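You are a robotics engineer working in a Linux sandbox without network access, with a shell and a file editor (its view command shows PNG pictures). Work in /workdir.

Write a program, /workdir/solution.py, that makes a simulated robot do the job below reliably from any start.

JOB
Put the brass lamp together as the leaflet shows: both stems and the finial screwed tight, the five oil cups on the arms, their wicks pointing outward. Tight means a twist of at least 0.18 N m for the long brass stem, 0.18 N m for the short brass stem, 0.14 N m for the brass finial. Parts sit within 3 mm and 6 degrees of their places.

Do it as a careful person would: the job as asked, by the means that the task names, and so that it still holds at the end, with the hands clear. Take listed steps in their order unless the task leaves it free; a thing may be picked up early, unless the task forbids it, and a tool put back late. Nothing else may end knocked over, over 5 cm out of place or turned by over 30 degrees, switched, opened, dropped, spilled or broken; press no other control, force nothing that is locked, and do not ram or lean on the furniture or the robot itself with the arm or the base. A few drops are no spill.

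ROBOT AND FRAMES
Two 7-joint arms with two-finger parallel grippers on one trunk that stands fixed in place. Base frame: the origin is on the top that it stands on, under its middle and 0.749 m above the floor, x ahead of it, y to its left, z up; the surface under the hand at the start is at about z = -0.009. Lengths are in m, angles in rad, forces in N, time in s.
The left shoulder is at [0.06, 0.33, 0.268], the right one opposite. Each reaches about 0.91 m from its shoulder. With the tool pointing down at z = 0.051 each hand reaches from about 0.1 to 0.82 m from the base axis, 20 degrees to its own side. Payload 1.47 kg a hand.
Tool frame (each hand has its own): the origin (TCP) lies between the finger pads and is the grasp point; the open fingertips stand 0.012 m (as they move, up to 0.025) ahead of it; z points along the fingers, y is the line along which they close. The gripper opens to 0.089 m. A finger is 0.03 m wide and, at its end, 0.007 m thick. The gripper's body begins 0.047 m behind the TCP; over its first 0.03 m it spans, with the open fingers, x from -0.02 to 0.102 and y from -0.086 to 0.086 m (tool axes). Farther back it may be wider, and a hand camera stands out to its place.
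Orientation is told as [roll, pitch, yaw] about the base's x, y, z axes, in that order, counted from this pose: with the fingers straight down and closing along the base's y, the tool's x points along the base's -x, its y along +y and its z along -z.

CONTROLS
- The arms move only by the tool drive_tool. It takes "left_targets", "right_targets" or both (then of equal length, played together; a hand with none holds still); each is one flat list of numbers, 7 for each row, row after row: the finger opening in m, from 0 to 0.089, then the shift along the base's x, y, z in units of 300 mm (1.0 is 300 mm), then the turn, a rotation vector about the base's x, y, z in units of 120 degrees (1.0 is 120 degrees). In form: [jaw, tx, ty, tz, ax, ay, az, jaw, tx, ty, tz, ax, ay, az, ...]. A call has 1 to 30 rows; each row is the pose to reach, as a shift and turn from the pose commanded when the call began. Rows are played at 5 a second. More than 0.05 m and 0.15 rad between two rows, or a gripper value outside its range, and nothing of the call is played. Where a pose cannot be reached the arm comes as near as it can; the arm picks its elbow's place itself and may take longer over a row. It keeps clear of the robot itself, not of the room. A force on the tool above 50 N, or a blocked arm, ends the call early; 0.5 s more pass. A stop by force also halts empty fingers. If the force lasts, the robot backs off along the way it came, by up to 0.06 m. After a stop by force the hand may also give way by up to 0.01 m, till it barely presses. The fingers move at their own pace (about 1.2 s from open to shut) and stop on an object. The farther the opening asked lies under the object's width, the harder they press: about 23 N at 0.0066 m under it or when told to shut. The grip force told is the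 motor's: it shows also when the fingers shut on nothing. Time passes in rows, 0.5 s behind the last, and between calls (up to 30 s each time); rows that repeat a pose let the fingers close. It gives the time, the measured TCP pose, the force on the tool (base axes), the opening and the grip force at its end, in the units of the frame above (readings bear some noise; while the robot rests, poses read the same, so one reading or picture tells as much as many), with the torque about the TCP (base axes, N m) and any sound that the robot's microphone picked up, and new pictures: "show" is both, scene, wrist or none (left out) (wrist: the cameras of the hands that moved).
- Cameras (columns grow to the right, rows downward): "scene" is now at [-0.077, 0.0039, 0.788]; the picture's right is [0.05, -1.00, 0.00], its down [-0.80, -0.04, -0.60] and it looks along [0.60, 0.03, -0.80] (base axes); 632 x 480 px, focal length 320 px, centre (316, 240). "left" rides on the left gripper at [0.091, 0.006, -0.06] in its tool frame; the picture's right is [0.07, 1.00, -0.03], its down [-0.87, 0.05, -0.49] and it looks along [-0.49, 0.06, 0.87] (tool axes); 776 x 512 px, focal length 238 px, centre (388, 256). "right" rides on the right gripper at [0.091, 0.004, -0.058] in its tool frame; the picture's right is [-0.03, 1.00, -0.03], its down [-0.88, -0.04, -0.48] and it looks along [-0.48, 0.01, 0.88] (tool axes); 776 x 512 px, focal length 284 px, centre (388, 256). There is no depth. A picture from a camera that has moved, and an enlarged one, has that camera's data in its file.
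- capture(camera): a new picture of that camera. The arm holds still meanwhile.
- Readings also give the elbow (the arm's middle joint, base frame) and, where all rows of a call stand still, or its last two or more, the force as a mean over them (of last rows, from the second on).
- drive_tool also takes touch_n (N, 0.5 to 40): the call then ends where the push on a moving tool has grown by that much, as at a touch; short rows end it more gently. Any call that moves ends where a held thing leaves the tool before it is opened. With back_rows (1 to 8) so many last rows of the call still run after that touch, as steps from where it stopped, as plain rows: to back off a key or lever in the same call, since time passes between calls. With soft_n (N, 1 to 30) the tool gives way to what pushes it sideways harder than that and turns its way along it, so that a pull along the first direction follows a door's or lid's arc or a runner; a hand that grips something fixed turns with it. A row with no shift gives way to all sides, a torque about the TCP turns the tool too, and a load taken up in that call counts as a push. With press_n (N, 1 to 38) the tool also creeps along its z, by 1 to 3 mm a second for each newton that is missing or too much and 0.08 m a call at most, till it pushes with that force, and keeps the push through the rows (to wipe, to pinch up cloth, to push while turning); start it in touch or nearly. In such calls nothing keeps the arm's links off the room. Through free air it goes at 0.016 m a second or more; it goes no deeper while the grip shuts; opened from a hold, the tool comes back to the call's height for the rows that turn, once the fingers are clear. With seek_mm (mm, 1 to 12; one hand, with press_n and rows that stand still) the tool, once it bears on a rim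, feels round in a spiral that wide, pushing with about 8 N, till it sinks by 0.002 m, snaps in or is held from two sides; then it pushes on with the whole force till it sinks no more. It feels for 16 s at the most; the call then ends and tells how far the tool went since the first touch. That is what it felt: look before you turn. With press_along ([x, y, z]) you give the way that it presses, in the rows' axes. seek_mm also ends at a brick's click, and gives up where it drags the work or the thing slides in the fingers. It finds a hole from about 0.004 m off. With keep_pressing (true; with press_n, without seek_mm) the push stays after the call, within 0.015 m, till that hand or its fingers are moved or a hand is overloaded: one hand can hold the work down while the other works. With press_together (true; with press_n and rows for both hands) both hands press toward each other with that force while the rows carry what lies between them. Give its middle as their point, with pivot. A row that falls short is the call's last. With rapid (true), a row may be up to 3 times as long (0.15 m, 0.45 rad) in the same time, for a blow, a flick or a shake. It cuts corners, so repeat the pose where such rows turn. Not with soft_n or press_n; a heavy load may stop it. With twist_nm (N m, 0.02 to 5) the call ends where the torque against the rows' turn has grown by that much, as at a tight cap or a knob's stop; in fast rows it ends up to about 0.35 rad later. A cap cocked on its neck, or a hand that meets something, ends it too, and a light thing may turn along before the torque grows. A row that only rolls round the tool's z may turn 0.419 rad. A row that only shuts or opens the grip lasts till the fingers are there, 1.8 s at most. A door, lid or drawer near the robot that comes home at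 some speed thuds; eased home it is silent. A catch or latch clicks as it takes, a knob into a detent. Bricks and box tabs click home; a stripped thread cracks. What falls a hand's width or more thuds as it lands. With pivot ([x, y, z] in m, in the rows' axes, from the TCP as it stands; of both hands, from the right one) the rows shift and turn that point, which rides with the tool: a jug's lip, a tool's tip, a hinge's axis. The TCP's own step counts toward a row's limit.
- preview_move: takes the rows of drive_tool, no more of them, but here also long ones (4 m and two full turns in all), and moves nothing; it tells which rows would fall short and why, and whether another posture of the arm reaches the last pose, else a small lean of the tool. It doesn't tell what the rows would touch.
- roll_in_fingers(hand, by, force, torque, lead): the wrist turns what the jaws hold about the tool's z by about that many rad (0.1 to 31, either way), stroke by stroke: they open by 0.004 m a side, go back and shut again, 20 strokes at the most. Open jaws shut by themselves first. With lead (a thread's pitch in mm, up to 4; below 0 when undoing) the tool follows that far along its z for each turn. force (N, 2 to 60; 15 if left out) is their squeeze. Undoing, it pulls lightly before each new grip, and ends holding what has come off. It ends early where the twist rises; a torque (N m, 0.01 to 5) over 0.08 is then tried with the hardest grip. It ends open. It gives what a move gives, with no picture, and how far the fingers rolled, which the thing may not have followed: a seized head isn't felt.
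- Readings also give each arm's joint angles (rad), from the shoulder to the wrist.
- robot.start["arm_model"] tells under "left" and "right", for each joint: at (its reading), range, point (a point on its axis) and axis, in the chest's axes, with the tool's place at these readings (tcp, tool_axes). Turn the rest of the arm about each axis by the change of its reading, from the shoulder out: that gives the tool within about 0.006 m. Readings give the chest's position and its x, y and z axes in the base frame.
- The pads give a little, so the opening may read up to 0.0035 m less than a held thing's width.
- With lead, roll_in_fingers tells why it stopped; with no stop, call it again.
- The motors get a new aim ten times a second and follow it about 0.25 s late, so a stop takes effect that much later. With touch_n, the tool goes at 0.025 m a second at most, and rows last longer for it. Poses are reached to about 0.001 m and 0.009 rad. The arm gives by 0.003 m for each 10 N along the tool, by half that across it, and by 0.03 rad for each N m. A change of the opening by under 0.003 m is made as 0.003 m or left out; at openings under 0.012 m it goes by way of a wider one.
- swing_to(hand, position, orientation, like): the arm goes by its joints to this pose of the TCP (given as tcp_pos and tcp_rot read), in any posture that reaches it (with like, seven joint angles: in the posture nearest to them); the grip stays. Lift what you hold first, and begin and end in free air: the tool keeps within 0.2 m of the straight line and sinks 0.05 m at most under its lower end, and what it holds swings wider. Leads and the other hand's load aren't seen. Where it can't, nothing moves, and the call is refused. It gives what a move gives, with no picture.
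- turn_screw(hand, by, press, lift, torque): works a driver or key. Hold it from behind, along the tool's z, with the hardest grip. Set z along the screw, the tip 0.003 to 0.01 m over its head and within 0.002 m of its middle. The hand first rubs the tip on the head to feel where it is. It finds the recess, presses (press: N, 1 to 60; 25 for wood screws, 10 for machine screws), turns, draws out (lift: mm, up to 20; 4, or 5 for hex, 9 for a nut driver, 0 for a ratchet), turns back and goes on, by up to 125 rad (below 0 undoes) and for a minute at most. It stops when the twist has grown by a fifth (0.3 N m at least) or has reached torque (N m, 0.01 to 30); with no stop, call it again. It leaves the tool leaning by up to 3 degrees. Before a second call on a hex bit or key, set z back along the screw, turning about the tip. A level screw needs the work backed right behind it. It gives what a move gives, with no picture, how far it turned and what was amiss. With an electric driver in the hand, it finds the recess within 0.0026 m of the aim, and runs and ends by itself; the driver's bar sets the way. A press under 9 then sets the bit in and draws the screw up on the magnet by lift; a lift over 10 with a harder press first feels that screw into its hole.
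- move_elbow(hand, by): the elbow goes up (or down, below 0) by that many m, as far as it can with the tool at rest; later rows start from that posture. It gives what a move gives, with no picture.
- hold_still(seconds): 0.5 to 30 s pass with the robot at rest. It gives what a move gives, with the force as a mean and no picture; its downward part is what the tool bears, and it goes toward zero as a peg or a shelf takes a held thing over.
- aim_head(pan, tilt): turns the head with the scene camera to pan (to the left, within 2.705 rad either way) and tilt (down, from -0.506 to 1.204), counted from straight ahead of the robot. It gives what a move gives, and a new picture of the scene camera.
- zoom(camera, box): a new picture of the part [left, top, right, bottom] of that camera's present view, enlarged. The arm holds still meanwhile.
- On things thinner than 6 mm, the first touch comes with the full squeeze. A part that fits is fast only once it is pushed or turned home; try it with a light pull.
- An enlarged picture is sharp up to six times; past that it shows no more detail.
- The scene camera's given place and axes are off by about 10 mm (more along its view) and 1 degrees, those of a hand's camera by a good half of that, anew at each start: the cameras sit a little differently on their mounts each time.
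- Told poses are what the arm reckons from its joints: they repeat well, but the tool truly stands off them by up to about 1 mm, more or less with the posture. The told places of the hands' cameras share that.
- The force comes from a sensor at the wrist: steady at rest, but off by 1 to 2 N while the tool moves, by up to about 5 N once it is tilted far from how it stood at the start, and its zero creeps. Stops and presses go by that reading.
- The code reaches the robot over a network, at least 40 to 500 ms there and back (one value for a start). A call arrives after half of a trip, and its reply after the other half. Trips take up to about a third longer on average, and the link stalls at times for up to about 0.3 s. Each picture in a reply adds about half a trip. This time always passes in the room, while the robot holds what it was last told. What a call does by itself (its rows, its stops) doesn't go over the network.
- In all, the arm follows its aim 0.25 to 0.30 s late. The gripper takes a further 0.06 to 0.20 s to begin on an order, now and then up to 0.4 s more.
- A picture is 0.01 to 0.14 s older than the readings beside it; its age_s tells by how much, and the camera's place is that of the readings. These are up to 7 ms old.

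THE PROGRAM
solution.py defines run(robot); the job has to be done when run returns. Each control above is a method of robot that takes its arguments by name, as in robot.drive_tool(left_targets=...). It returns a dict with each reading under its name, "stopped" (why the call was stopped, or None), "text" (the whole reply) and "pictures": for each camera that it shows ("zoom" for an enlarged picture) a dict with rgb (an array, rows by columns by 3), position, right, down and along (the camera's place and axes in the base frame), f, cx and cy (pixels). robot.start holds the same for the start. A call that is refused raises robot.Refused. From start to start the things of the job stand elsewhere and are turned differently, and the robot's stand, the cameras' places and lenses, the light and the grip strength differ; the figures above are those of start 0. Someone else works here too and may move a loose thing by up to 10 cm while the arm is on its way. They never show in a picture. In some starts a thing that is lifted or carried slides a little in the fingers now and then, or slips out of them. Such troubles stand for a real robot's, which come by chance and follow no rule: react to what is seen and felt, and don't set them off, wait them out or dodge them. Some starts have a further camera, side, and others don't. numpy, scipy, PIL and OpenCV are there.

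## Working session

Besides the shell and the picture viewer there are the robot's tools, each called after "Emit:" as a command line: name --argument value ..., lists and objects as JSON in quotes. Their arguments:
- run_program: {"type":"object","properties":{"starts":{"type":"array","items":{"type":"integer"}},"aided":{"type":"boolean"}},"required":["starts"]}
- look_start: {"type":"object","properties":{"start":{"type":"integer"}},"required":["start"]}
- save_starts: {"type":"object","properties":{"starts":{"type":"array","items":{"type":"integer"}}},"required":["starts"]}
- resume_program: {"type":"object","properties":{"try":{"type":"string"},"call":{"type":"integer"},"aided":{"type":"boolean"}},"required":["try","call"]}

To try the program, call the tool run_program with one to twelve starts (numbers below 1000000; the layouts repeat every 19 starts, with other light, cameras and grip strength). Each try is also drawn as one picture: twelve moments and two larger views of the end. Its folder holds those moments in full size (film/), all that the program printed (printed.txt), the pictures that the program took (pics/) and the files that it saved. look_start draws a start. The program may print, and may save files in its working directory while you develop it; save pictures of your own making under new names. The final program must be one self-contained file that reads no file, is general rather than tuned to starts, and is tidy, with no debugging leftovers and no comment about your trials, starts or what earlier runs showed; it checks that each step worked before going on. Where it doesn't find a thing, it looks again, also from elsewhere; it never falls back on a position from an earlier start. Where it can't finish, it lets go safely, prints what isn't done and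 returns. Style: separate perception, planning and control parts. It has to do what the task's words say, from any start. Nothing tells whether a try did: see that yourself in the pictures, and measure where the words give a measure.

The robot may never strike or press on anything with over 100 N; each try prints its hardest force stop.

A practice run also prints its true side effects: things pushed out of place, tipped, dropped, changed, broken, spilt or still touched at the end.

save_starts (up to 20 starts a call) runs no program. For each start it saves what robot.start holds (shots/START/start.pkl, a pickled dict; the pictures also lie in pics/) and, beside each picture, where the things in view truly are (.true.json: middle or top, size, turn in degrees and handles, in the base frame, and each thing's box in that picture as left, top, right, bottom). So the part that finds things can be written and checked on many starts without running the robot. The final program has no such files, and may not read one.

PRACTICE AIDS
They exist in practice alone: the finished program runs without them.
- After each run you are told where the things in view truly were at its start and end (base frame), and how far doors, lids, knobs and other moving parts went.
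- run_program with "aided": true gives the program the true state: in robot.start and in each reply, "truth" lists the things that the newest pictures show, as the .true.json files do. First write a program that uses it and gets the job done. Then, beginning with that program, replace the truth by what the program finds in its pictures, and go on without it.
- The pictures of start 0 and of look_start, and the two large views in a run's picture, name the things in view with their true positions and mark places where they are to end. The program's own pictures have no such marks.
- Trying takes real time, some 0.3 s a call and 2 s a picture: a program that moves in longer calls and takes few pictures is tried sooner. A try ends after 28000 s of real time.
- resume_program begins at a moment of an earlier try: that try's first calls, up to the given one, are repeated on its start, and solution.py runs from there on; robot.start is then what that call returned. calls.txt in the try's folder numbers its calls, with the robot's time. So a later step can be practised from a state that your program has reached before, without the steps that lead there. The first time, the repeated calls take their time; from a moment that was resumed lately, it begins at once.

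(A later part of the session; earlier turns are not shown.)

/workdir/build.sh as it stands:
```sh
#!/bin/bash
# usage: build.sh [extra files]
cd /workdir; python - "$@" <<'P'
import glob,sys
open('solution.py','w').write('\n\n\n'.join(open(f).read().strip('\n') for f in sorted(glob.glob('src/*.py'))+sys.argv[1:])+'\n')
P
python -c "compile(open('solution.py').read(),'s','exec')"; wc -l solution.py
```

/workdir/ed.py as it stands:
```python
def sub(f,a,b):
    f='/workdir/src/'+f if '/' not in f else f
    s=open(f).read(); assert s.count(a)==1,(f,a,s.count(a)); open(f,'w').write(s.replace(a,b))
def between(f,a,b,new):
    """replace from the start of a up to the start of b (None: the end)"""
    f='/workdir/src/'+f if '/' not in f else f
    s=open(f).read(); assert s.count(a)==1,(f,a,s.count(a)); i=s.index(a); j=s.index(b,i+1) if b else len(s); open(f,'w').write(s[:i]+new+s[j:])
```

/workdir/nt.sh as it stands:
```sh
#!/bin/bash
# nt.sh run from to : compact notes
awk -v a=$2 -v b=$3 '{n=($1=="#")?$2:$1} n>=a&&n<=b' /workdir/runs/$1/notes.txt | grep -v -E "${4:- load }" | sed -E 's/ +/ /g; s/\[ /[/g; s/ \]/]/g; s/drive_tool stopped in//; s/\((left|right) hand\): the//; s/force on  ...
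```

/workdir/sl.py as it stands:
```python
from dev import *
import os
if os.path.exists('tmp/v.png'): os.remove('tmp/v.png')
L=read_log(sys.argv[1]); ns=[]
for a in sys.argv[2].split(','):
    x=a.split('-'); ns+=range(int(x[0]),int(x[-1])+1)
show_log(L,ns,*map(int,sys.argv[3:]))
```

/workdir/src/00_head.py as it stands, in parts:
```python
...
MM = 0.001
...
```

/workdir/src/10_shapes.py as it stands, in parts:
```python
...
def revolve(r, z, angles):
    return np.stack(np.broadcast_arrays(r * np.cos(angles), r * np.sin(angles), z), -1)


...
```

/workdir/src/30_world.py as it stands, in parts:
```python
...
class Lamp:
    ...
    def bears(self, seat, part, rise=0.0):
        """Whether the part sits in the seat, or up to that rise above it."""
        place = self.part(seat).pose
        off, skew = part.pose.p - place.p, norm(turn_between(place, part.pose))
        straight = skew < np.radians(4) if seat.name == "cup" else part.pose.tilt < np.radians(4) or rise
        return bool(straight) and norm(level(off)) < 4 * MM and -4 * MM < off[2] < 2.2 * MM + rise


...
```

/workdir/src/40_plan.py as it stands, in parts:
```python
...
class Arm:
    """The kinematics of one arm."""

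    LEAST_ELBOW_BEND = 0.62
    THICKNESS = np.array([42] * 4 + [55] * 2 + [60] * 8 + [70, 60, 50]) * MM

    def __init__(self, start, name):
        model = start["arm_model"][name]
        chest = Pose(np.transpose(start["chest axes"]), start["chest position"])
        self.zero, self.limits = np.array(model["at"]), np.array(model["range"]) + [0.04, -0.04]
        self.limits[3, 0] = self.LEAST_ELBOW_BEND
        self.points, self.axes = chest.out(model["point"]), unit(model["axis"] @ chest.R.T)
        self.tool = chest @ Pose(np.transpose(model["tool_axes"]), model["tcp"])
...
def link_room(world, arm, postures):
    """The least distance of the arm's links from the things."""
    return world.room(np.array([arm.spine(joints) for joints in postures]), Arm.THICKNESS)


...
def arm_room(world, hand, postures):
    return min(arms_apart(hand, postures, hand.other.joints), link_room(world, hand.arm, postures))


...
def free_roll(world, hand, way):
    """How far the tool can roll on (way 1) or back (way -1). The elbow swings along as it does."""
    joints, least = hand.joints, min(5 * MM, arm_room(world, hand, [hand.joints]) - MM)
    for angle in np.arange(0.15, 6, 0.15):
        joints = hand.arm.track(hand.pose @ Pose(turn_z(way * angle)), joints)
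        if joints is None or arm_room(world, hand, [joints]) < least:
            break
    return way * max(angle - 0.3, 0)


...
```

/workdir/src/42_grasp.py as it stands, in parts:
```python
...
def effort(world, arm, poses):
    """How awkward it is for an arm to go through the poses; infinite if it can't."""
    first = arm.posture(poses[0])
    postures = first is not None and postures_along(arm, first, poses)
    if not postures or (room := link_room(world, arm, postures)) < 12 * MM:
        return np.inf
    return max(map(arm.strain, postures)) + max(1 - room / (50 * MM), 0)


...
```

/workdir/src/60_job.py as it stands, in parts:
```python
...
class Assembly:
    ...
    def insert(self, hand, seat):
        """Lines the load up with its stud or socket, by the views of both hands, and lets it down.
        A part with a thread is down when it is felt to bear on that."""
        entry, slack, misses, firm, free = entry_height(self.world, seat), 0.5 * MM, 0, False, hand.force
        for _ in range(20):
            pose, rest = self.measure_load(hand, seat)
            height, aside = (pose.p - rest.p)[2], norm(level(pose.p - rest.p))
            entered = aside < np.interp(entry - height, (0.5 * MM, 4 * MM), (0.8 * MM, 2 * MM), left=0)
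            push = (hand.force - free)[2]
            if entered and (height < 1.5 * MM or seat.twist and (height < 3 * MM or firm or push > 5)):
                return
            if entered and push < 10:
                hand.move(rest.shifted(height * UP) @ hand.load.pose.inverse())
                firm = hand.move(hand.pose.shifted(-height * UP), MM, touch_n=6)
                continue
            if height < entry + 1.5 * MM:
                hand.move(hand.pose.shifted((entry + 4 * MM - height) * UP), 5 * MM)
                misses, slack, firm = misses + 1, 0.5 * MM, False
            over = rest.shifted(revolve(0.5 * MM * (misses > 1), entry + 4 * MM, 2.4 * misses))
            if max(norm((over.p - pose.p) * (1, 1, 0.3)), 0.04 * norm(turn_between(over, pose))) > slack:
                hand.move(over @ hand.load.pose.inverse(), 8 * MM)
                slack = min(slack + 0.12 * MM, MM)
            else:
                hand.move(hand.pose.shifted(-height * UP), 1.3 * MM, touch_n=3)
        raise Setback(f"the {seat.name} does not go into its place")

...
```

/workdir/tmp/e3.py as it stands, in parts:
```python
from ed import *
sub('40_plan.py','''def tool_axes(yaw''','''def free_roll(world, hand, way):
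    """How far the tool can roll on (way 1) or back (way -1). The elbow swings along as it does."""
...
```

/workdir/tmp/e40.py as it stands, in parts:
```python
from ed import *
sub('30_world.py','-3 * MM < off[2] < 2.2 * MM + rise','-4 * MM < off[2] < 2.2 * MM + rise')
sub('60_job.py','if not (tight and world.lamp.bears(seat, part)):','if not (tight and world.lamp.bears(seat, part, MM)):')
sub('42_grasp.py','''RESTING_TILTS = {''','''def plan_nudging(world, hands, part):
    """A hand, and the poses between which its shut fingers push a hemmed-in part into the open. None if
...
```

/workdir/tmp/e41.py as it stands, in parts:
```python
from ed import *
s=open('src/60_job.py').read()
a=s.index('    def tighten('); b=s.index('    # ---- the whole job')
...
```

```bash
cd /workdir && cat > tmp/e43.py <<'P'
from ed import *
sub('40_plan.py','np.array([42] * 4','np.array([47] * 4')
sub('40_plan.py','joints, least = hand.joints, min(5 * MM, arm_room(world, hand, [hand.joints]) - MM)','joints, least = hand.joints, min(15 * MM, arm_room(world, hand, [hand.joints]) - MM)')
sub('42_grasp.py','link_room(world, arm, postures)) < 12 * MM','link_room(world, arm, postures)) < 9 * MM')
sub('30_world.py','straight = skew < np.radians(4) if','straight = skew < np.radians(3) if')
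P
python tmp/e43.py; ./nt.sh 028_start69 383 399 xxx | cut -c1-170; ./nt.sh 028_start69 546 560 xxx | cut -c1-170; rm -f tmp/v.png; python sl.py 028_start69 386-398 3 450; grep -c " joint " runs/028_start69/notes.txt; grep " joint " runs/028_start69/notes.txt | sed -E 's/.*<([a-z ]+) s[01].*/\1/' | uniq -c;  grep " joint " runs/028_start71/notes.txt | sed -E 's/.*<([a-z ]+) s[01].*/\1/' | uniq -c
```

```text
 383 660 confirm <finial s0.63 t0.2 T[467 -37 228] t0 y76 e[1.1 0.5 0.3]> off=[-0.17 0.51 1.38] turn=[-0.2 -0.14 1.84]
 383 660 shift l p[594.8 171.2 330.7] F[-0.2 -0.4 -0.1] g88.4/0 kind=cup(-50, 3.5)
 388 677 look l p[372.5 308.2 78.4] F[-0.5 -0.5 0.] g45.2/0 <cup s0.59 t53.1 T[361 298 6] t53 y128> moved=[-0.32 -0.08 0.01]
 389 681 down l p[367.4 303.8 35.1] F[-0.4 -0.6 0.1] g45.2/0 short=0.17
 390 683 grip l p[367.4 303.8 35.3] F[-0.4 -0.3 0.5] g31.9/25 width=31.7
 392 684 load l p[367.3 304.2 74.] F[-0.5 -0.4 -0.4] g31.9/25 <cup s0.45 t54.0 T[361 298 44] t53 y128> moved=[1.39 -0.14 -1.27]
 398 696 look l p[411.3 342.7 94.] F[-0.6 -0.5 0.] g44.4/0 <cup s0.03 t46.1 T[426 350 8] t54 y-145> moved=[-1.84 -0.78 0.]
 398 696 SETBACK why=the cup is no longer where it was
 398 696 plan l p[411.3 342.7 94.] F[-0.6 -0.5 0.] g44.4/0 kind=cup(0, 9) place=[0. 0. 25.4]
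 546 938 survey lacking={}
 546 938 plan l p[461.1 359.1 320.3] F[-0.7 -0.6 0.2] g87.6/0 kind=cup(-10, 1.5) place=[0. 0. 25.4]
 553 971 look l p[458.9 399. 57.] F[-0.7 -0.8 -0.3] g46.1/0 <cup s0.68 t53.3 T[426 350 8] t54 y-145> moved=[-0.77 0.86 0.02]
 554 975 down l p[442. 372.9 25.7] F[-0.7 -1. 0.1] g46.1/0 short=0.58
 555 976 grip l p[441.9 373. 25.8] F[-0.6 -0.7 0.5] g31.9/25 width=31.7
 557 978 load l p[442. 372.9 63.8] F[-0.9 -0.8 -0.4] g31.9/25 <cup s0.68 t53.6 T[425 350 46] t53 y-148> moved=[2.75 -0.26 -1.64]
53
     13 dish
      4 long stem
      3 collar
      3 short stem
      5 wheel
      5 finial
     20 cup
      3 dish
      5 long stem
      3 collar
      5 short stem
      6 wheel
      7 finial
     19 cup
```

View /workdir/tmp/v.png

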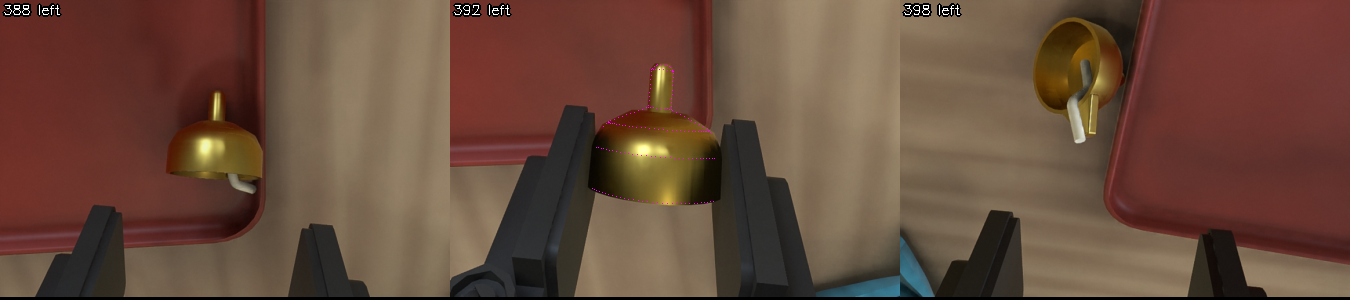

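```bash
cd /workdir && ./nt.sh 028_start69 36 95 ' load ' | cut -c1-170; ./nt.sh 028_start71 255 300 ' load ' | grep finial | cut -c1-170
```

```text
 40 103 look r p[412.8 -439.2 74.8] F[0.1 0.1 0.1] g42.3/0 <dish s0.70 t0.2 T[413 -438 8] t0 y137 e[-0.3 -0.5 1.1]> moved=[0.1 -0.61 -0.01]
 41 107 down r p[413.3 -438.2 29.] F[0. -0.2 0.4] g42.3/0 short=-0.85
 42 108 grip r p[413.2 -438.1 30.] F[-0.4 -0.4 0.6] g27.5/25 width=28.11
 51 121 joint r p[467.5 -39.6 120.5] F[-0.1 -0.3 -2.2] g27.5/24 <dish s0.68 t0.3 T[467 -39 99] t0 y-43 e[0.9 0.1 -0.1]> off=[2.13 0.94 52.77] turn=[0.23 -0.27 0.]
 54 124 joint r p[465. -41.4 104.3] F[0.2 -0.1 -1.9] g27.5/25 <dish s0.66 t0.3 T[465 -41 83] t0 y-43 e[1. 0.3 0.2]> off=[0.18 -0.68 37.1] turn=[0.19 -0.22 0.]
 57 126 joint r p[465.4 -40. 103.8] F[0.2 -0.1 -1.8] g27.5/25 <dish s0.66 t0.3 T[466 -40 82] t0 y-43 e[0.2 0.2 0.3]> off=[0.51 0.21 36.21] turn=[0.16 -0.21 -0.]
 # 58  row 6  touch
 60 129 joint r p[465.3 -40.1 99.7] F[0.3 -0.2 -1.9] g27.5/25 <dish s0.66 t0.2 T[466 -40 78] t0 y-43 e[0.2 0.4 0.6]> off=[0.49 0.36 32.47] turn=[0.12 -0.16 -0.]
 64 132 joint r p[464.9 -39.8 104.8] F[0. -0.1 -2.] g27.5/24 <dish s0.67 t0.3 T[465 -40 83] t0 y-43 e[0.9 0.4 0.3]> off=[0.26 0.33 37.21] turn=[0.2 -0.18 -0.]
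 # 65  row 7  touch
 67 135 joint r p[465. -39.9 99.7] F[0.1 -0.1 -1.8] g27.5/25 <dish s0.67 t0.2 T[465 -40 78] t0 y-43 e[1.2 0.5 0.4]> off=[0.19 0.4 32.26] turn=[0.11 -0.13 -0.]
 71 138 joint r p[464.8 -40.2 104.3] F[0.2 -0.2 -2.] g27.5/25 <dish s0.66 t0.3 T[465 -41 83] t0 y-43 e[0.9 0.4 -0.]> off=[-0.01 -0.75 36.85] turn=[0.21 -0.15 0.]
 # 72  row 7  touch
 74 141 joint r p[464.9 -40.9 99.7] F[0. -0.1 -1.7] g27.5/25 <dish s0.67 t0.8 T[465 -40 78] t1 y-43 e[0.8 0. 0.3]> off=[-0.05 0.04 32.19] turn=[0.76 0.29 0.]
 78 144 joint r p[465.7 -39.7 103.9] F[0.5 -0.2 -1.9] g27.5/25 <dish s0.67 t0.3 T[466 -40 82] t0 y-44 e[0.6 0.5 0.4]> off=[0.78 0.39 36.23] turn=[-0.22 -0.16 -0.]
 # 79  row 6  touch
 81 147 joint r p[465.2 -39.8 99.7] F[0.3 0. -1.8] g27.5/25 <dish s0.67 t0.3 T[466 -40 78] t0 y-44 e[0.5 0.5 0.7]> off=[0.5 0.46 32.53] turn=[-0.26 -0.12 -0.]
 85 150 joint r p[464.1 -40.6 103.9] F[0.4 0. -1.9] g27.5/25 <dish s0.67 t0.2 T[465 -40 82] t0 y-44 e[0.2 -0.2 0.7]> off=[-0.71 -0.4 36.59] turn=[-0.18 -0.14 -0.]
 # 86  row 9  touch
 88 153 joint r p[463.9 -40.4 95.3] F[0.4 0.9 -2.2] g27.5/26 <dish s0.67 t0.0 T[465 -40 74] t0 y-44 e[0.5 -0.3 0.2]> off=[-0.46 0.04 28.05] turn=[-0.03 0.02 -0.]
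 92 162 joint r p[464.8 -40.2 68.9] F[-0.1 -0.6 0.6] g27.5/25 <dish s0.67 t0.3 T[465 -40 47] t0 y-44 e[1. -0.2 0.3]> off=[0.26 0.09 1.11] turn=[-0.17 -0.2 -0.]
 283 469 plan r p[373.9 -30.3 321.9] F[0.1 0.2 -0.1] g88.0/0 kind=finial(-80, 9) place=[0. 0. 17.]
 290 487 look r p[589.5 -302.6 73.] F[0. 0.8 0.6] g41.2/0 <finial s0.84 t96.8 T[594 -300 14] t97 y-64 e[0.6 -0.2 -0.6]> moved=[2.16 -1.06 0.01]
```

```bash
cd /workdir && python - <<'P'
from ed import *
sub('60_job.py','revolve(0.5 * MM * (misses > 1), entry','revolve(MM * (misses > 1), entry')
sub('60_job.py','for _ in range(20):\n            pose, rest','for _ in range(24):\n            pose, rest')
P
./build.sh exp/dbg.py
```

```text
2289 solution.py
```

Emit:
run_program --starts '[72,73,74,75,76,77,78,81,88,100,102,105]' --aided true

```text
start 72: the program ran to its end; ended at 921 s after 548 calls; force stops 0; side effects: none; picture: runs/029_start72/film.png
truly, at the start (base frame, m): brass lamp foot middle [0.529, -0.014, 0.033], turned 81.0 degrees; brass drip dish middle [0.44, -0.356, 0.01], turned 11.0 degrees; brass collar middle [0.594, -0.353, 0.007], turned -76.0 degrees; brass arm wheel middle [0.502, 0.377, 0.01], turned 116.0 degrees; brass oil cup middle [0.656, 0.185, 0.019], turned -82.0 degrees; brass oil cup middle [0.601, 0.22, 0.019], turned -89.0 degrees; brass oil cup middle [0.547, 0.183, 0.019], turned -89.0 degrees; brass oil cup middle [0.492, 0.218, 0.019], turned -89.0 degrees; brass oil cup middle [0.447, 0.148, 0.004], turned 19.0 degrees; long brass stem middle [0.429, -0.127, 0.012], turned -64.0 degrees; short brass stem middle [0.555, -0.269, 0.013], turned -132.0 degrees; brass finial middle [0.601, -0.153, 0.008], turned -20.0 degrees; brass lamp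 leaflet middle [0.205, -0.007, 0.129], turned 91.0 degrees; red cup tray middle [0.546, 0.279, 0.006], turned 91.0 degrees; red stem tray middle [0.509, -0.334, 0.004], turned 91.0 degrees
truly, at the end (base frame, m): brass lamp foot middle [0.529, -0.011, 0.033], turned 67.0 degrees; brass drip dish middle [0.529, -0.01, 0.048], turned -62.0 degrees; brass collar middle [0.529, -0.011, 0.126], turned -84.0 degrees; brass arm wheel middle [0.525, -0.007, 0.188], turned 45.0 degrees; brass oil cup middle [0.559, 0.048, 0.2], turned 63.0 degrees; brass oil cup middle [0.47, -0.041, 0.2], turned -153.0 degrees; brass oil cup middle [0.594, -0.021, 0.2], turned -9.0 degrees; brass oil cup middle [0.539, -0.076, 0.2], turned -81.0 degrees; brass oil cup middle [0.482, 0.036, 0.2], turned 134.0 degrees; long brass stem middle [0.529, -0.011, 0.101], turned -131.0 degrees; short brass stem middle [0.529, -0.011, 0.171], turned 134.0 degrees; brass finial middle [0.529, -0.011, 0.225], turned -102.0 degrees; red stem tray middle [0.509, -0.334, 0.004], turned 91.0 degrees; red cup tray middle [0.545, 0.28, 0.006], turned 91.0 degrees; teal t-shirt middle [0.301, 0.53, 0.028], its own corners (two of the hem, then the upper outer ends) [[0.301, 0.609, -0.002], [0.305, 0.537, -0.002], [0.2, 0.486, -0.003], [0.381, 0.58, -0.003]], the middle of its top edge [0.274, 0.447, 0.001], 20% lying open
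Setback: the cup is no longer where it was.
The lamp is put together.

start 73: the program ran to its end; ended at 864 s after 497 calls; force stops 0; side effects: none; picture: runs/029_start73/film.png
truly, at the start (base frame, m): brass lamp foot middle [0.603, -0.005, 0.038], turned -8.0 degrees; brass drip dish middle [0.421, -0.372, 0.014], turned 35.0 degrees; brass collar middle [0.554, -0.342, 0.011], turned -120.0 degrees; brass arm wheel middle [0.52, 0.33, 0.013], turned -121.0 degrees; brass oil cup middle [0.647, 0.191, 0.023], turned -91.0 degrees; brass oil cup middle [0.592, 0.229, 0.023], turned -93.0 degrees; brass oil cup middle [0.534, 0.193, 0.023], turned -91.0 degrees; brass oil cup middle [0.478, 0.232, 0.023], turned -91.0 degrees; brass oil cup middle [0.401, 0.236, 0.02], turned 33.0 degrees; long brass stem middle [0.472, -0.113, 0.016], turned -4.0 degrees; short brass stem middle [0.588, -0.276, 0.017], turned -101.0 degrees; brass finial middle [0.556, -0.136, 0.012], turned -79.0 degrees; brass lamp leaflet middle [0.2, -0.04, 0.132], turned 88.0 degrees; red cup tray middle [0.536, 0.293, 0.01], turned 89.0 degrees; red stem tray middle [0.493, -0.308, 0.007], turned 92.0 degrees; teal t-shirt middle [0.314, 0.562, 0.031], its own corners (two of the hem, then the upper outer ends) [[0.316, 0.641, 0.001], [0.319, 0.569, 0.001], [0.212, 0.52, 0.0], [0.395, 0.611, 0.0]], the middle of its top edge [0.285, 0.48, 0.004], 20% lying open
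truly, at the end (base frame, m): brass lamp foot middle [0.604, -0.003, 0.038], turned -12.0 degrees; brass drip dish middle [0.604, -0.003, 0.053], turned -14.0 degrees; brass collar middle [0.604, -0.003, 0.135], turned 131.0 degrees; brass arm wheel middle [0.605, -0.01, 0.199], turned -163.0 degrees; brass oil cup middle [0.672, -0.005, 0.211], turned 0.0 degrees; brass oil cup middle [0.624, -0.07, 0.211], turned -73.0 degrees; brass oil cup middle [0.626, 0.062, 0.211], turned 72.0 degrees; brass oil cup middle [0.548, -0.044, 0.211], turned -145.0 degrees; brass oil cup middle [0.548, 0.037, 0.211], turned 145.0 degrees; long brass stem middle [0.604, -0.003, 0.109], turned 137.0 degrees; short brass stem middle [0.604, -0.003, 0.181], turned 149.0 degrees; brass finial middle [0.604, -0.003, 0.237], turned -175.0 degrees; red stem tray middle [0.493, -0.308, 0.007], turned 92.0 degrees; red cup tray middle [0.536, 0.293, 0.01], turned 89.0 degrees; teal t-shirt middle [0.314, 0.562, 0.031], its own corners (two of the hem, then the upper outer ends) [[0.316, 0.641, 0.001], [0.319, 0.569, 0.001], [0.212, 0.52, 0.0], [0.395, 0.611, 0.0]], the middle of its top edge [0.285, 0.48, 0.004], 20% lying open
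The lamp is put together.

start 74: the program ran to its end; ended at 954 s after 526 calls; force stops 0; side effects: none; picture: runs/029_start74/film.png
truly, at the start (base frame, m): brass lamp foot middle [0.581, -0.01, 0.038], turned -97.0 degrees; brass drip dish middle [0.49, -0.314, 0.014], turned 63.0 degrees; brass collar middle [0.618, -0.297, 0.011], turned -144.0 degrees; brass arm wheel middle [0.411, 0.306, 0.013], turned -150.0 degrees; brass oil cup middle [0.625, 0.214, 0.023], turned -77.0 degrees; brass oil cup middle [0.562, 0.237, 0.023], turned -77.0 degrees; brass oil cup middle [0.515, 0.188, 0.023], turned -77.0 degrees; brass oil cup middle [0.453, 0.212, 0.023], turned -58.0 degrees; brass oil cup middle [0.334, 0.194, 0.007], turned 58.0 degrees; long brass stem middle [0.427, 0.023, 0.015], turned 54.0 degrees; short brass stem middle [0.41, -0.099, 0.013], turned -43.0 degrees; brass finial middle [0.582, -0.25, 0.016], turned -8.0 degrees; red cup tray middle [0.492, 0.285, 0.01], turned 103.0 degrees; red stem tray middle [0.532, -0.277, 0.007], turned 92.0 degrees; brass lamp leaflet middle [0.186, 0.001, 0.132], turned 93.0 degrees; teal t-shirt middle [0.225, 0.543, 0.031], its own corners (two of the hem, then the upper outer ends) [[0.215, 0.621, 0.001], [0.229, 0.55, 0.001], [0.13, 0.487, 0.0], [0.298, 0.602, 0.0]], the middle of its top edge [0.208, 0.458, 0.004], 20% lying open
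truly, at the end (base frame, m): brass lamp foot middle [0.582, -0.01, 0.038], turned -106.0 degrees; brass drip dish middle [0.581, -0.01, 0.053], turned -126.0 degrees; brass collar middle [0.582, -0.009, 0.134], turned 30.0 degrees; brass arm wheel middle [0.583, -0.015, 0.198], turned -165.0 degrees; brass oil cup middle [0.599, -0.077, 0.211], turned -75.0 degrees; brass oil cup middle [0.529, 0.034, 0.211], turned 140.0 degrees; brass oil cup middle [0.651, -0.013, 0.211], turned -3.0 degrees; brass oil cup middle [0.524, -0.047, 0.211], turned -147.0 degrees; brass oil cup middle [0.607, 0.054, 0.211], turned 68.0 degrees; long brass stem middle [0.582, -0.01, 0.109], turned 134.0 degrees; short brass stem middle [0.582, -0.01, 0.181], turned 143.0 degrees; brass finial middle [0.582, -0.01, 0.237], turned 88.0 degrees; red cup tray middle [0.492, 0.285, 0.01], turned 103.0 degrees; red stem tray middle [0.532, -0.278, 0.007], turned 92.0 degrees; teal t-shirt middle [0.225, 0.543, 0.031], its own corners (two of the hem, then the upper outer ends) [[0.215, 0.621, 0.001], [0.229, 0.55, 0.001], [0.13, 0.487, 0.0], [0.298, 0.602, 0.0]], the middle of its top edge [0.208, 0.458, 0.004], 20% lying open
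The lamp is put together.

start 75: the program ran to its end; ended at 980 s after 502 calls; force stops 0; side effects: none; picture: runs/029_start75/film.png
truly, at the start (base frame, m): brass lamp foot middle [0.536, 0.018, 0.035], turned 89.0 degrees; brass drip dish middle [0.464, -0.358, 0.011], turned -76.0 degrees; brass collar middle [0.616, -0.344, 0.008], turned 126.0 degrees; brass arm wheel middle [0.652, 0.363, 0.011], turned -68.0 degrees; brass oil cup middle [0.725, 0.174, 0.02], turned -86.0 degrees; brass oil cup middle [0.665, 0.207, 0.02], turned -86.0 degrees; brass oil cup middle [0.612, 0.165, 0.02], turned -95.0 degrees; brass oil cup middle [0.552, 0.198, 0.02], turned -86.0 degrees; brass oil cup middle [0.476, 0.257, 0.009], turned -59.0 degrees; long brass stem middle [0.555, -0.122, 0.013], turned -82.0 degrees; short brass stem middle [0.417, -0.093, 0.01], turned -162.0 degrees; brass finial middle [0.514, -0.262, 0.013], turned -115.0 degrees; brass lamp leaflet middle [0.229, -0.025, 0.129], turned 96.0 degrees; red cup tray middle [0.604, 0.265, 0.007], turned 94.0 degrees; teal t-shirt middle [0.344, 0.561, 0.028], its own corners (two of the hem, then the upper outer ends) [[0.347, 0.64, -0.002], [0.349, 0.567, -0.002], [0.242, 0.521, -0.003], [0.426, 0.608, -0.003]], the middle of its top edge [0.314, 0.479, 0.001], 20% lying open; red stem tray middle [0.534, -0.333, 0.004], turned 95.0 degrees
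truly, at the end (base frame, m): brass lamp foot middle [0.539, 0.024, 0.035], turned 76.0 degrees; brass drip dish middle [0.539, 0.024, 0.05], turned 87.0 degrees; brass collar middle [0.54, 0.024, 0.132], turned 120.0 degrees; brass arm wheel middle [0.545, 0.023, 0.196], turned -91.0 degrees; brass oil cup middle [0.482, -0.016, 0.208], turned -145.0 degrees; brass oil cup middle [0.562, 0.088, 0.208], turned 71.0 degrees; brass oil cup middle [0.559, -0.042, 0.208], turned -74.0 degrees; brass oil cup middle [0.484, 0.066, 0.208], turned 143.0 degrees; brass oil cup middle [0.608, 0.022, 0.208], turned -1.0 degrees; long brass stem middle [0.539, 0.024, 0.106], turned -78.0 degrees; short brass stem middle [0.539, 0.024, 0.178], turned 18.0 degrees; brass finial middle [0.539, 0.024, 0.234], turned 121.0 degrees; red stem tray middle [0.534, -0.333, 0.004], turned 95.0 degrees; red cup tray middle [0.604, 0.265, 0.007], turned 94.0 degrees; teal t-shirt middle [0.344, 0.561, 0.028], its own corners (two of the hem, then the upper outer ends) [[0.347, 0.64, -0.002], [0.349, 0.567, -0.002], [0.242, 0.521, -0.003], [0.426, 0.608, -0.003]], the middle of its top edge [0.314, 0.479, 0.001], 20% lying open
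The lamp is put together.

start 76: the program ran to its end; ended at 924 s after 522 calls; force stops 0; side effects: none; picture: runs/029_start76/film.png
truly, at the start (base frame, m): brass lamp foot middle [0.546, 0.081, 0.026], turned -154.0 degrees; brass drip dish middle [0.568, -0.218, 0.004], turned 85.0 degrees; brass collar middle [0.693, -0.181, 0.001], turned -13.0 degrees; brass arm wheel middle [0.599, 0.385, 0.003], turned 79.0 degrees; brass oil cup middle [0.675, 0.24, 0.013], turned -97.0 degrees; brass oil cup middle [0.627, 0.28, 0.013], turned -93.0 degrees; brass oil cup middle [0.572, 0.253, 0.013], turned -97.0 degrees; brass oil cup middle [0.524, 0.293, 0.013], turned -97.0 degrees; brass oil cup middle [0.4, 0.264, -0.002], turned 86.0 degrees; long brass stem middle [0.472, -0.063, 0.006], turned -19.0 degrees; short brass stem middle [0.532, -0.121, 0.007], turned -167.0 degrees; brass finial middle [0.69, -0.064, 0.007], turned -17.0 degrees; brass lamp leaflet middle [0.254, 0.036, 0.123], turned 89.0 degrees; red cup tray middle [0.583, 0.343, 0.0], turned 83.0 degrees; red stem tray middle [0.608, -0.189, -0.002], turned 108.0 degrees; teal t-shirt middle [0.279, 0.585, 0.023], its own corners (two of the hem, then the upper outer ends) [[0.268, 0.664, -0.008], [0.283, 0.593, -0.008], [0.185, 0.528, -0.008], [0.351, 0.646, -0.008]], the middle of its top edge [0.264, 0.5, -0.004], 20% lying open
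truly, at the end (base frame, m): brass lamp foot middle [0.548, 0.083, 0.026], turned -162.0 degrees; brass drip dish middle [0.547, 0.083, 0.04], turned 77.0 degrees; brass collar middle [0.547, 0.083, 0.115], turned -25.0 degrees; brass arm wheel middle [0.543, 0.086, 0.173], turned 63.0 degrees; brass oil cup middle [0.503, 0.039, 0.185], turned -135.0 degrees; brass oil cup middle [0.558, 0.146, 0.185], turned 81.0 degrees; brass oil cup middle [0.492, 0.112, 0.185], turned 152.0 degrees; brass oil cup middle [0.576, 0.027, 0.185], turned -64.0 degrees; brass oil cup middle [0.61, 0.093, 0.185], turned 10.0 degrees; long brass stem middle [0.548, 0.083, 0.091], turned 79.0 degrees; short brass stem middle [0.548, 0.083, 0.157], turned 55.0 degrees; brass finial middle [0.548, 0.083, 0.209], turned -137.0 degrees; red cup tray middle [0.582, 0.343, 0.0], turned 83.0 degrees; red stem tray middle [0.606, -0.186, -0.002], turned 107.0 degrees; teal t-shirt middle [0.279, 0.585, 0.023], its own corners (two of the hem, then the upper outer ends) [[0.268, 0.664, -0.008], [0.283, 0.593, -0.008], [0.185, 0.528, -0.008], [0.351, 0.646, -0.008]], the middle of its top edge [0.264, 0.5, -0.004], 20% lying open
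The lamp is put together.

start 77: the program ran to its end; ended at 998 s after 534 calls; force stops 0; side effects: none; picture: runs/029_start77/film.png
truly, at the start (base frame, m): brass lamp foot middle [0.612, 0.05, 0.034], turned -73.0 degrees; brass drip dish middle [0.562, -0.278, 0.01], turned 146.0 degrees; brass collar middle [0.661, -0.253, 0.007], turned 5.0 degrees; brass arm wheel middle [0.57, 0.386, 0.009], turned 18.0 degrees; brass oil cup middle [0.704, 0.24, 0.019], turned -89.0 degrees; brass oil cup middle [0.648, 0.276, 0.019], turned -89.0 degrees; brass oil cup middle [0.593, 0.239, 0.019], turned -89.0 degrees; brass oil cup middle [0.537, 0.275, 0.019], turned -89.0 degrees; brass oil cup middle [0.412, 0.253, 0.005], turned 178.0 degrees; long brass stem middle [0.578, -0.088, 0.013], turned 105.0 degrees; short brass stem middle [0.683, -0.172, 0.014], turned 23.0 degrees; brass finial middle [0.452, -0.081, 0.008], turned -28.0 degrees; brass lamp leaflet middle [0.265, 0.018, 0.129], turned 97.0 degrees; red cup tray middle [0.592, 0.337, 0.006], turned 91.0 degrees; red stem tray middle [0.595, -0.234, 0.004], turned 111.0 degrees
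truly, at the end (base frame, m): brass lamp foot middle [0.616, 0.05, 0.034], turned -82.0 degrees; brass drip dish middle [0.616, 0.05, 0.049], turned 133.0 degrees; brass collar middle [0.616, 0.05, 0.129], turned 1.0 degrees; brass arm wheel middle [0.618, 0.056, 0.192], turned -20.0 degrees; brass oil cup middle [0.56, 0.013, 0.204], turned -146.0 degrees; brass oil cup middle [0.639, 0.114, 0.204], turned 70.0 degrees; brass oil cup middle [0.633, -0.015, 0.204], turned -74.0 degrees; brass oil cup middle [0.563, 0.092, 0.204], turned 141.0 degrees; brass oil cup middle [0.683, 0.048, 0.204], turned -2.0 degrees; long brass stem middle [0.616, 0.05, 0.103], turned 96.0 degrees; short brass stem middle [0.616, 0.05, 0.174], turned 149.0 degrees; brass finial middle [0.616, 0.05, 0.229], turned 134.0 degrees; red cup tray middle [0.591, 0.337, 0.006], turned 90.0 degrees; red stem tray middle [0.595, -0.234, 0.004], turned 111.0 degrees; teal t-shirt middle [0.325, 0.593, 0.028], its own corners (two of the hem, then the upper outer ends) [[0.319, 0.672, -0.002], [0.329, 0.6, -0.003], [0.228, 0.542, -0.003], [0.401, 0.649, -0.003]], the middle of its top edge [0.305, 0.509, 0.001], 20% lying open
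The lamp is put together.

start 78: the program ran to its end; ended at 909 s after 533 calls; force stops 0; side effects: none; picture: runs/029_start78/film.png
truly, at the start (base frame, m): brass lamp foot middle [0.681, 0.017, 0.027], turned 171.0 degrees; brass drip dish middle [0.5, -0.409, 0.005], turned 73.0 degrees; brass collar middle [0.647, -0.384, 0.002], turned 10.0 degrees; brass arm wheel middle [0.592, 0.299, 0.004], turned 50.0 degrees; brass oil cup middle [0.733, 0.165, 0.013], turned -84.0 degrees; brass oil cup middle [0.676, 0.194, 0.013], turned -84.0 degrees; brass oil cup middle [0.627, 0.154, 0.013], turned -84.0 degrees; brass oil cup middle [0.57, 0.183, 0.013], turned -84.0 degrees; brass oil cup middle [0.508, 0.216, 0.01], turned -145.0 degrees; long brass stem middle [0.458, -0.127, 0.006], turned 156.0 degrees; short brass stem middle [0.527, -0.275, 0.008], turned 80.0 degrees; brass finial middle [0.595, -0.171, 0.003], turned -61.0 degrees; brass lamp leaflet middle [0.257, -0.022, 0.124], turned 87.0 degrees; red cup tray middle [0.617, 0.247, 0.001], turned 96.0 degrees; teal t-shirt middle [0.382, 0.532, 0.023], its own corners (two of the hem, then the upper outer ends) [[0.385, 0.611, -0.007], [0.387, 0.539, -0.008], [0.279, 0.492, -0.008], [0.464, 0.579, -0.008]], the middle of its top edge [0.352, 0.451, -0.004], 20% lying open
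truly, at the end (base frame, m): brass lamp foot middle [0.649, 0.03, 0.027], turned 171.0 degrees; brass drip dish middle [0.649, 0.031, 0.042], turned -136.0 degrees; brass collar middle [0.649, 0.031, 0.118], turned -85.0 degrees; brass arm wheel middle [0.652, 0.035, 0.179], turned -24.0 degrees; brass oil cup middle [0.663, -0.034, 0.19], turned -78.0 degrees; brass oil cup middle [0.601, 0.073, 0.19], turned 138.0 degrees; brass oil cup middle [0.714, 0.023, 0.19], turned -6.0 degrees; brass oil cup middle [0.676, 0.089, 0.19], turned 67.0 degrees; brass oil cup middle [0.593, -0.003, 0.19], turned -150.0 degrees; long brass stem middle [0.649, 0.03, 0.094], turned -68.0 degrees; short brass stem middle [0.649, 0.03, 0.162], turned -43.0 degrees; brass finial middle [0.649, 0.03, 0.215], turned 176.0 degrees; red stem tray middle [0.56, -0.346, -0.002], turned 101.0 degrees; teal t-shirt middle [0.382, 0.532, 0.023], its own corners (two of the hem, then the upper outer ends) [[0.385, 0.611, -0.007], [0.387, 0.539, -0.008], [0.279, 0.492, -0.008], [0.464, 0.579, -0.008]], the middle of its top edge [0.352, 0.451, -0.004], 20% lying open; red cup tray middle [0.617, 0.247, 0.001], turned 96.0 degrees
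Setback: the long stem is no longer where it was.
The lamp is put together.

start 81: the program ran to its end; ended at 1230 s after 704 calls; force stops 0; side effects: none; picture: runs/029_start81/film.png
truly, at the start (base frame, m): brass lamp foot middle [0.629, 0.104, 0.035], turned -34.0 degrees; brass drip dish middle [0.518, -0.287, 0.011], turned -170.0 degrees; brass collar middle [0.665, -0.258, 0.008], turned 51.0 degrees; brass arm wheel middle [0.545, 0.377, 0.01], turned 151.0 degrees; brass oil cup middle [0.682, 0.265, 0.02], turned -82.0 degrees; brass oil cup middle [0.621, 0.295, 0.02], turned -82.0 degrees; brass oil cup middle [0.57, 0.251, 0.02], turned -82.0 degrees; brass oil cup middle [0.509, 0.28, 0.02], turned -82.0 degrees; brass oil cup middle [0.397, 0.292, 0.005], turned 175.0 degrees; long brass stem middle [0.475, -0.063, 0.013], turned 2.0 degrees; short brass stem middle [0.676, -0.155, 0.015], turned -124.0 degrees; brass finial middle [0.581, -0.116, 0.013], turned 175.0 degrees; brass lamp leaflet middle [0.244, 0.079, 0.129], turned 101.0 degrees; red stem tray middle [0.586, -0.223, 0.004], turned 100.0 degrees; red cup tray middle [0.557, 0.35, 0.007], turned 98.0 degrees; teal t-shirt middle [0.256, 0.593, 0.029], its own corners (two of the hem, then the upper outer ends) [[0.242, 0.672, -0.002], [0.259, 0.601, -0.002], [0.163, 0.534, -0.002], [0.326, 0.656, -0.002]], the middle of its top edge [0.242, 0.508, 0.002], 20% lying open
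truly, at the end (base frame, m): brass lamp foot middle [0.632, 0.103, 0.035], turned -34.0 degrees; brass drip dish middle [0.632, 0.102, 0.05], turned -174.0 degrees; brass collar middle [0.633, 0.103, 0.132], turned -176.0 degrees; brass arm wheel middle [0.627, 0.099, 0.196], turned 123.0 degrees; brass oil cup middle [0.579, 0.146, 0.208], turned 141.0 degrees; brass oil cup middle [0.65, 0.035, 0.208], turned -74.0 degrees; brass oil cup middle [0.657, 0.166, 0.208], turned 70.0 degrees; brass oil cup middle [0.575, 0.065, 0.208], turned -147.0 degrees; brass oil cup middle [0.365, 0.361, 0.012], turned 157.0 degrees; long brass stem middle [0.632, 0.103, 0.106], turned -1.0 degrees; short brass stem middle [0.632, 0.103, 0.178], turned -33.0 degrees; brass finial middle [0.632, 0.103, 0.234], turned 77.0 degrees; red cup tray middle [0.557, 0.35, 0.007], turned 98.0 degrees; red stem tray middle [0.587, -0.218, 0.004], turned 100.0 degrees; brass lamp leaflet middle [0.257, 0.088, 0.129], turned 96.0 degrees; teal t-shirt middle [0.256, 0.593, 0.029], its own corners (two of the hem, then the upper outer ends) [[0.242, 0.672, -0.002], [0.259, 0.601, -0.002], [0.163, 0.534, -0.002], [0.326, 0.656, -0.002]], the middle of its top edge [0.242, 0.508, 0.002], 20% lying open
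Setback: the cup is no longer where it was.
Setback: the cup is no longer where it was.
Setback: the cup is no longer where it was.
Setback: the cup is no longer where it was.
Setback: the cup is no longer where it was.
Setback: the cup is no longer where it was.
Not done: cup.

start 88: the program ran to its end; ended at 979 s after 508 calls; force stops 0; side effects: none; picture: runs/029_start88/film.png
truly, at the start (base frame, m): brass lamp foot middle [0.465, -0.039, 0.032], turned 167.0 degrees; brass drip dish middle [0.413, -0.438, 0.008], turned 137.0 degrees; brass collar middle [0.56, -0.423, 0.005], turned 34.0 degrees; brass arm wheel middle [0.477, 0.256, 0.007], turned 5.0 degrees; brass oil cup middle [0.577, 0.1, 0.017], turned -103.0 degrees; brass oil cup middle [0.526, 0.143, 0.017], turned -97.0 degrees; brass oil cup middle [0.466, 0.113, 0.017], turned -95.0 degrees; brass oil cup middle [0.415, 0.156, 0.017], turned -97.0 degrees; brass oil cup middle [0.361, 0.298, 0.006], turned 128.0 degrees; long brass stem middle [0.556, -0.188, 0.039], turned -129.0 degrees; short brass stem middle [0.395, -0.159, 0.007], turned 101.0 degrees; brass finial middle [0.515, -0.378, 0.01], turned -178.0 degrees; red stem tray middle [0.487, -0.377, 0.002], turned 86.0 degrees; brass lamp leaflet middle [0.172, 0.001, 0.127], turned 86.0 degrees; red cup tray middle [0.478, 0.211, 0.004], turned 83.0 degrees
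truly, at the end (base frame, m): brass lamp foot middle [0.465, -0.037, 0.032], turned 163.0 degrees; brass drip dish middle [0.465, -0.037, 0.047], turned -47.0 degrees; brass collar middle [0.465, -0.037, 0.127], turned -150.0 degrees; brass arm wheel middle [0.467, -0.031, 0.19], turned -19.0 degrees; brass oil cup middle [0.409, -0.075, 0.202], turned -146.0 degrees; brass oil cup middle [0.484, -0.102, 0.202], turned -73.0 degrees; brass oil cup middle [0.411, 0.004, 0.202], turned 143.0 degrees; brass oil cup middle [0.533, -0.039, 0.202], turned -2.0 degrees; brass oil cup middle [0.488, 0.027, 0.202], turned 70.0 degrees; long brass stem middle [0.465, -0.037, 0.102], turned -2.0 degrees; short brass stem middle [0.465, -0.037, 0.173], turned 82.0 degrees; brass finial middle [0.465, -0.037, 0.228], turned 70.0 degrees; red stem tray middle [0.487, -0.377, 0.002], turned 86.0 degrees; red cup tray middle [0.477, 0.211, 0.004], turned 83.0 degrees; teal t-shirt middle [0.251, 0.502, 0.026], its own corners (two of the hem, then the upper outer ends) [[0.25, 0.582, -0.005], [0.256, 0.509, -0.005], [0.151, 0.457, -0.005], [0.33, 0.555, -0.005]], the middle of its top edge [0.226, 0.42, -0.001], 20% lying open
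The lamp is put together.

start 100: the program ran to its end; ended at 1288 s after 687 calls; force stops 0; side effects: none; picture: runs/029_start100/film.png
truly, at the start (base frame, m): brass lamp foot middle [0.629, 0.104, 0.035], turned -34.0 degrees; brass drip dish middle [0.518, -0.287, 0.011], turned -170.0 degrees; brass collar middle [0.665, -0.258, 0.008], turned 51.0 degrees; brass arm wheel middle [0.545, 0.377, 0.01], turned 151.0 degrees; brass oil cup middle [0.682, 0.265, 0.02], turned -82.0 degrees; brass oil cup middle [0.621, 0.295, 0.02], turned -82.0 degrees; brass oil cup middle [0.57, 0.251, 0.02], turned -82.0 degrees; brass oil cup middle [0.509, 0.28, 0.02], turned -82.0 degrees; brass oil cup middle [0.397, 0.292, 0.005], turned 175.0 degrees; long brass stem middle [0.475, -0.063, 0.013], turned 2.0 degrees; short brass stem middle [0.676, -0.155, 0.015], turned -124.0 degrees; brass finial middle [0.581, -0.116, 0.013], turned 175.0 degrees; red cup tray middle [0.557, 0.35, 0.007], turned 98.0 degrees; brass lamp leaflet middle [0.244, 0.079, 0.129], turned 101.0 degrees; teal t-shirt middle [0.256, 0.593, 0.029], its own corners (two of the hem, then the upper outer ends) [[0.242, 0.672, -0.002], [0.259, 0.601, -0.002], [0.163, 0.534, -0.002], [0.326, 0.656, -0.002]], the middle of its top edge [0.242, 0.508, 0.002], 20% lying open; red stem tray middle [0.586, -0.223, 0.004], turned 100.0 degrees
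truly, at the end (base frame, m): brass lamp foot middle [0.63, 0.104, 0.035], turned -41.0 degrees; brass drip dish middle [0.631, 0.104, 0.05], turned -163.0 degrees; brass collar middle [0.63, 0.105, 0.132], turned 25.0 degrees; brass arm wheel middle [0.626, 0.102, 0.196], turned 119.0 degrees; brass oil cup middle [0.571, 0.071, 0.208], turned -151.0 degrees; brass oil cup middle [0.581, 0.151, 0.208], turned 137.0 degrees; brass oil cup middle [0.66, 0.168, 0.208], turned 65.0 degrees; brass oil cup middle [0.645, 0.037, 0.208], turned -79.0 degrees; brass oil cup middle [0.401, 0.402, 0.01], turned 87.0 degrees; long brass stem middle [0.63, 0.104, 0.106], turned 29.0 degrees; short brass stem middle [0.63, 0.104, 0.178], turned -57.0 degrees; brass finial middle [0.63, 0.104, 0.234], turned 157.0 degrees; red cup tray middle [0.557, 0.35, 0.007], turned 97.0 degrees; red stem tray middle [0.586, -0.223, 0.004], turned 100.0 degrees; brass lamp leaflet middle [0.244, 0.079, 0.129], turned 101.0 degrees; teal t-shirt middle [0.256, 0.593, 0.029], its own corners (two of the hem, then the upper outer ends) [[0.242, 0.672, -0.002], [0.259, 0.601, -0.002], [0.163, 0.534, -0.002], [0.326, 0.656, -0.002]], the middle of its top edge [0.242, 0.508, 0.002], 20% lying open
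Setback: the cup is no longer where it was.
Setback: the cup is no longer where it was.
Setback: the cup is no longer where it was.
Setback: the cup is no longer where it was.
Setback: the cup is no longer where it was.
Setback: the cup is no longer where it was.
Not done: cup.

start 102: the program ran to its end; ended at 837 s after 514 calls; force stops 0; side effects: none; picture: runs/029_start102/film.png
truly, at the start (base frame, m): brass lamp foot middle [0.584, 0.039, 0.027], turned 93.0 degrees; brass drip dish middle [0.464, -0.284, 0.006], turned -54.0 degrees; brass collar middle [0.578, -0.292, 0.003], turned -6.0 degrees; brass arm wheel middle [0.541, 0.398, 0.006], turned 131.0 degrees; brass oil cup middle [0.642, 0.223, 0.014], turned -84.0 degrees; brass oil cup middle [0.588, 0.251, 0.014], turned -84.0 degrees; brass oil cup middle [0.54, 0.212, 0.014], turned -84.0 degrees; brass oil cup middle [0.485, 0.241, 0.014], turned -84.0 degrees; brass oil cup middle [0.404, 0.225, 0.006], turned 144.0 degrees; long brass stem middle [0.382, -0.083, 0.007], turned -17.0 degrees; short brass stem middle [0.535, -0.175, 0.009], turned 26.0 degrees; brass finial middle [0.592, -0.067, 0.004], turned 32.0 degrees; red cup tray middle [0.531, 0.303, 0.002], turned 96.0 degrees; brass lamp leaflet middle [0.192, -0.063, 0.125], turned 92.0 degrees; teal t-shirt middle [0.246, 0.559, 0.024], its own corners (two of the hem, then the upper outer ends) [[0.239, 0.638, -0.006], [0.25, 0.567, -0.006], [0.149, 0.508, -0.006], [0.321, 0.616, -0.006]], the middle of its top edge [0.225, 0.475, -0.003], 20% lying open; red stem tray middle [0.519, -0.264, 0.0], turned 87.0 degrees
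truly, at the end (base frame, m): brass lamp foot middle [0.586, 0.039, 0.027], turned 85.0 degrees; brass drip dish middle [0.586, 0.039, 0.041], turned 118.0 degrees; brass collar middle [0.585, 0.039, 0.115], turned 170.0 degrees; brass arm wheel middle [0.581, 0.037, 0.173], turned 123.0 degrees; brass oil cup middle [0.608, 0.098, 0.185], turned 69.0 degrees; brass oil cup middle [0.537, 0.079, 0.185], turned 141.0 degrees; brass oil cup middle [0.534, 0.005, 0.185], turned -147.0 degrees; brass oil cup middle [0.603, -0.021, 0.185], turned -75.0 degrees; brass oil cup middle [0.649, 0.036, 0.185], turned -3.0 degrees; long brass stem middle [0.586, 0.039, 0.092], turned 174.0 degrees; short brass stem middle [0.586, 0.039, 0.157], turned 148.0 degrees; brass finial middle [0.586, 0.039, 0.208], turned 119.0 degrees; red cup tray middle [0.53, 0.303, 0.002], turned 96.0 degrees; red stem tray middle [0.519, -0.264, 0.0], turned 87.0 degrees; teal t-shirt middle [0.246, 0.559, 0.024], its own corners (two of the hem, then the upper outer ends) [[0.239, 0.638, -0.006], [0.25, 0.567, -0.006], [0.149, 0.508, -0.006], [0.321, 0.616, -0.006]], the middle of its top edge [0.225, 0.475, -0.003], 20% lying open
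The lamp is put together.

start 105: the program ran to its end; ended at 836 s after 530 calls; force stops 0; side effects: none; picture: runs/029_start105/film.png
truly, at the start (base frame, m): brass lamp foot middle [0.572, 0.023, 0.037], turned -28.0 degrees; brass drip dish middle [0.374, -0.331, 0.013], turned 59.0 degrees; brass collar middle [0.51, -0.376, 0.01], turned -21.0 degrees; brass arm wheel middle [0.533, 0.334, 0.012], turned -8.0 degrees; brass oil cup middle [0.66, 0.218, 0.023], turned -71.0 degrees; brass oil cup middle [0.594, 0.234, 0.023], turned -71.0 degrees; brass oil cup middle [0.553, 0.18, 0.023], turned -71.0 degrees; brass oil cup middle [0.487, 0.197, 0.023], turned -71.0 degrees; brass oil cup middle [0.362, 0.254, 0.01], turned 6.0 degrees; long brass stem middle [0.479, -0.103, 0.015], turned -120.0 degrees; short brass stem middle [0.545, -0.238, 0.042], turned -138.0 degrees; brass finial middle [0.485, -0.3, 0.016], turned -123.0 degrees; brass lamp leaflet middle [0.199, 0.05, 0.131], turned 84.0 degrees; red cup tray middle [0.52, 0.275, 0.009], turned 109.0 degrees; red stem tray middle [0.459, -0.297, 0.007], turned 76.0 degrees; teal t-shirt middle [0.312, 0.583, 0.031], its own corners (two of the hem, then the upper outer ends) [[0.316, 0.662, 0.0], [0.317, 0.59, 0.0], [0.21, 0.544, 0.0], [0.394, 0.63, 0.0]], the middle of its top edge [0.282, 0.502, 0.004], 20% lying open
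truly, at the end (base frame, m): brass lamp foot middle [0.574, 0.025, 0.037], turned -38.0 degrees; brass drip dish middle [0.574, 0.025, 0.052], turned 49.0 degrees; brass collar middle [0.574, 0.025, 0.134], turned -25.0 degrees; brass arm wheel middle [0.576, 0.031, 0.198], turned -25.0 degrees; brass oil cup middle [0.642, 0.017, 0.21], turned -8.0 degrees; brass oil cup middle [0.513, -0.009, 0.21], turned -152.0 degrees; brass oil cup middle [0.523, 0.072, 0.21], turned 137.0 degrees; brass oil cup middle [0.587, -0.042, 0.21], turned -79.0 degrees; brass oil cup middle [0.604, 0.088, 0.21], turned 65.0 degrees; long brass stem middle [0.574, 0.025, 0.108], turned -143.0 degrees; short brass stem middle [0.574, 0.025, 0.18], turned -149.0 degrees; brass finial middle [0.574, 0.025, 0.237], turned 102.0 degrees; red stem tray middle [0.459, -0.297, 0.007], turned 76.0 degrees; red cup tray middle [0.52, 0.275, 0.009], turned 109.0 degrees; teal t-shirt middle [0.312, 0.583, 0.031], its own corners (two of the hem, then the upper outer ends) [[0.316, 0.662, 0.0], [0.317, 0.59, 0.0], [0.21, 0.544, 0.0], [0.394, 0.63, 0.0]], the middle of its top edge [0.282, 0.502, 0.004], 20% lying open
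The lamp is put together.
```

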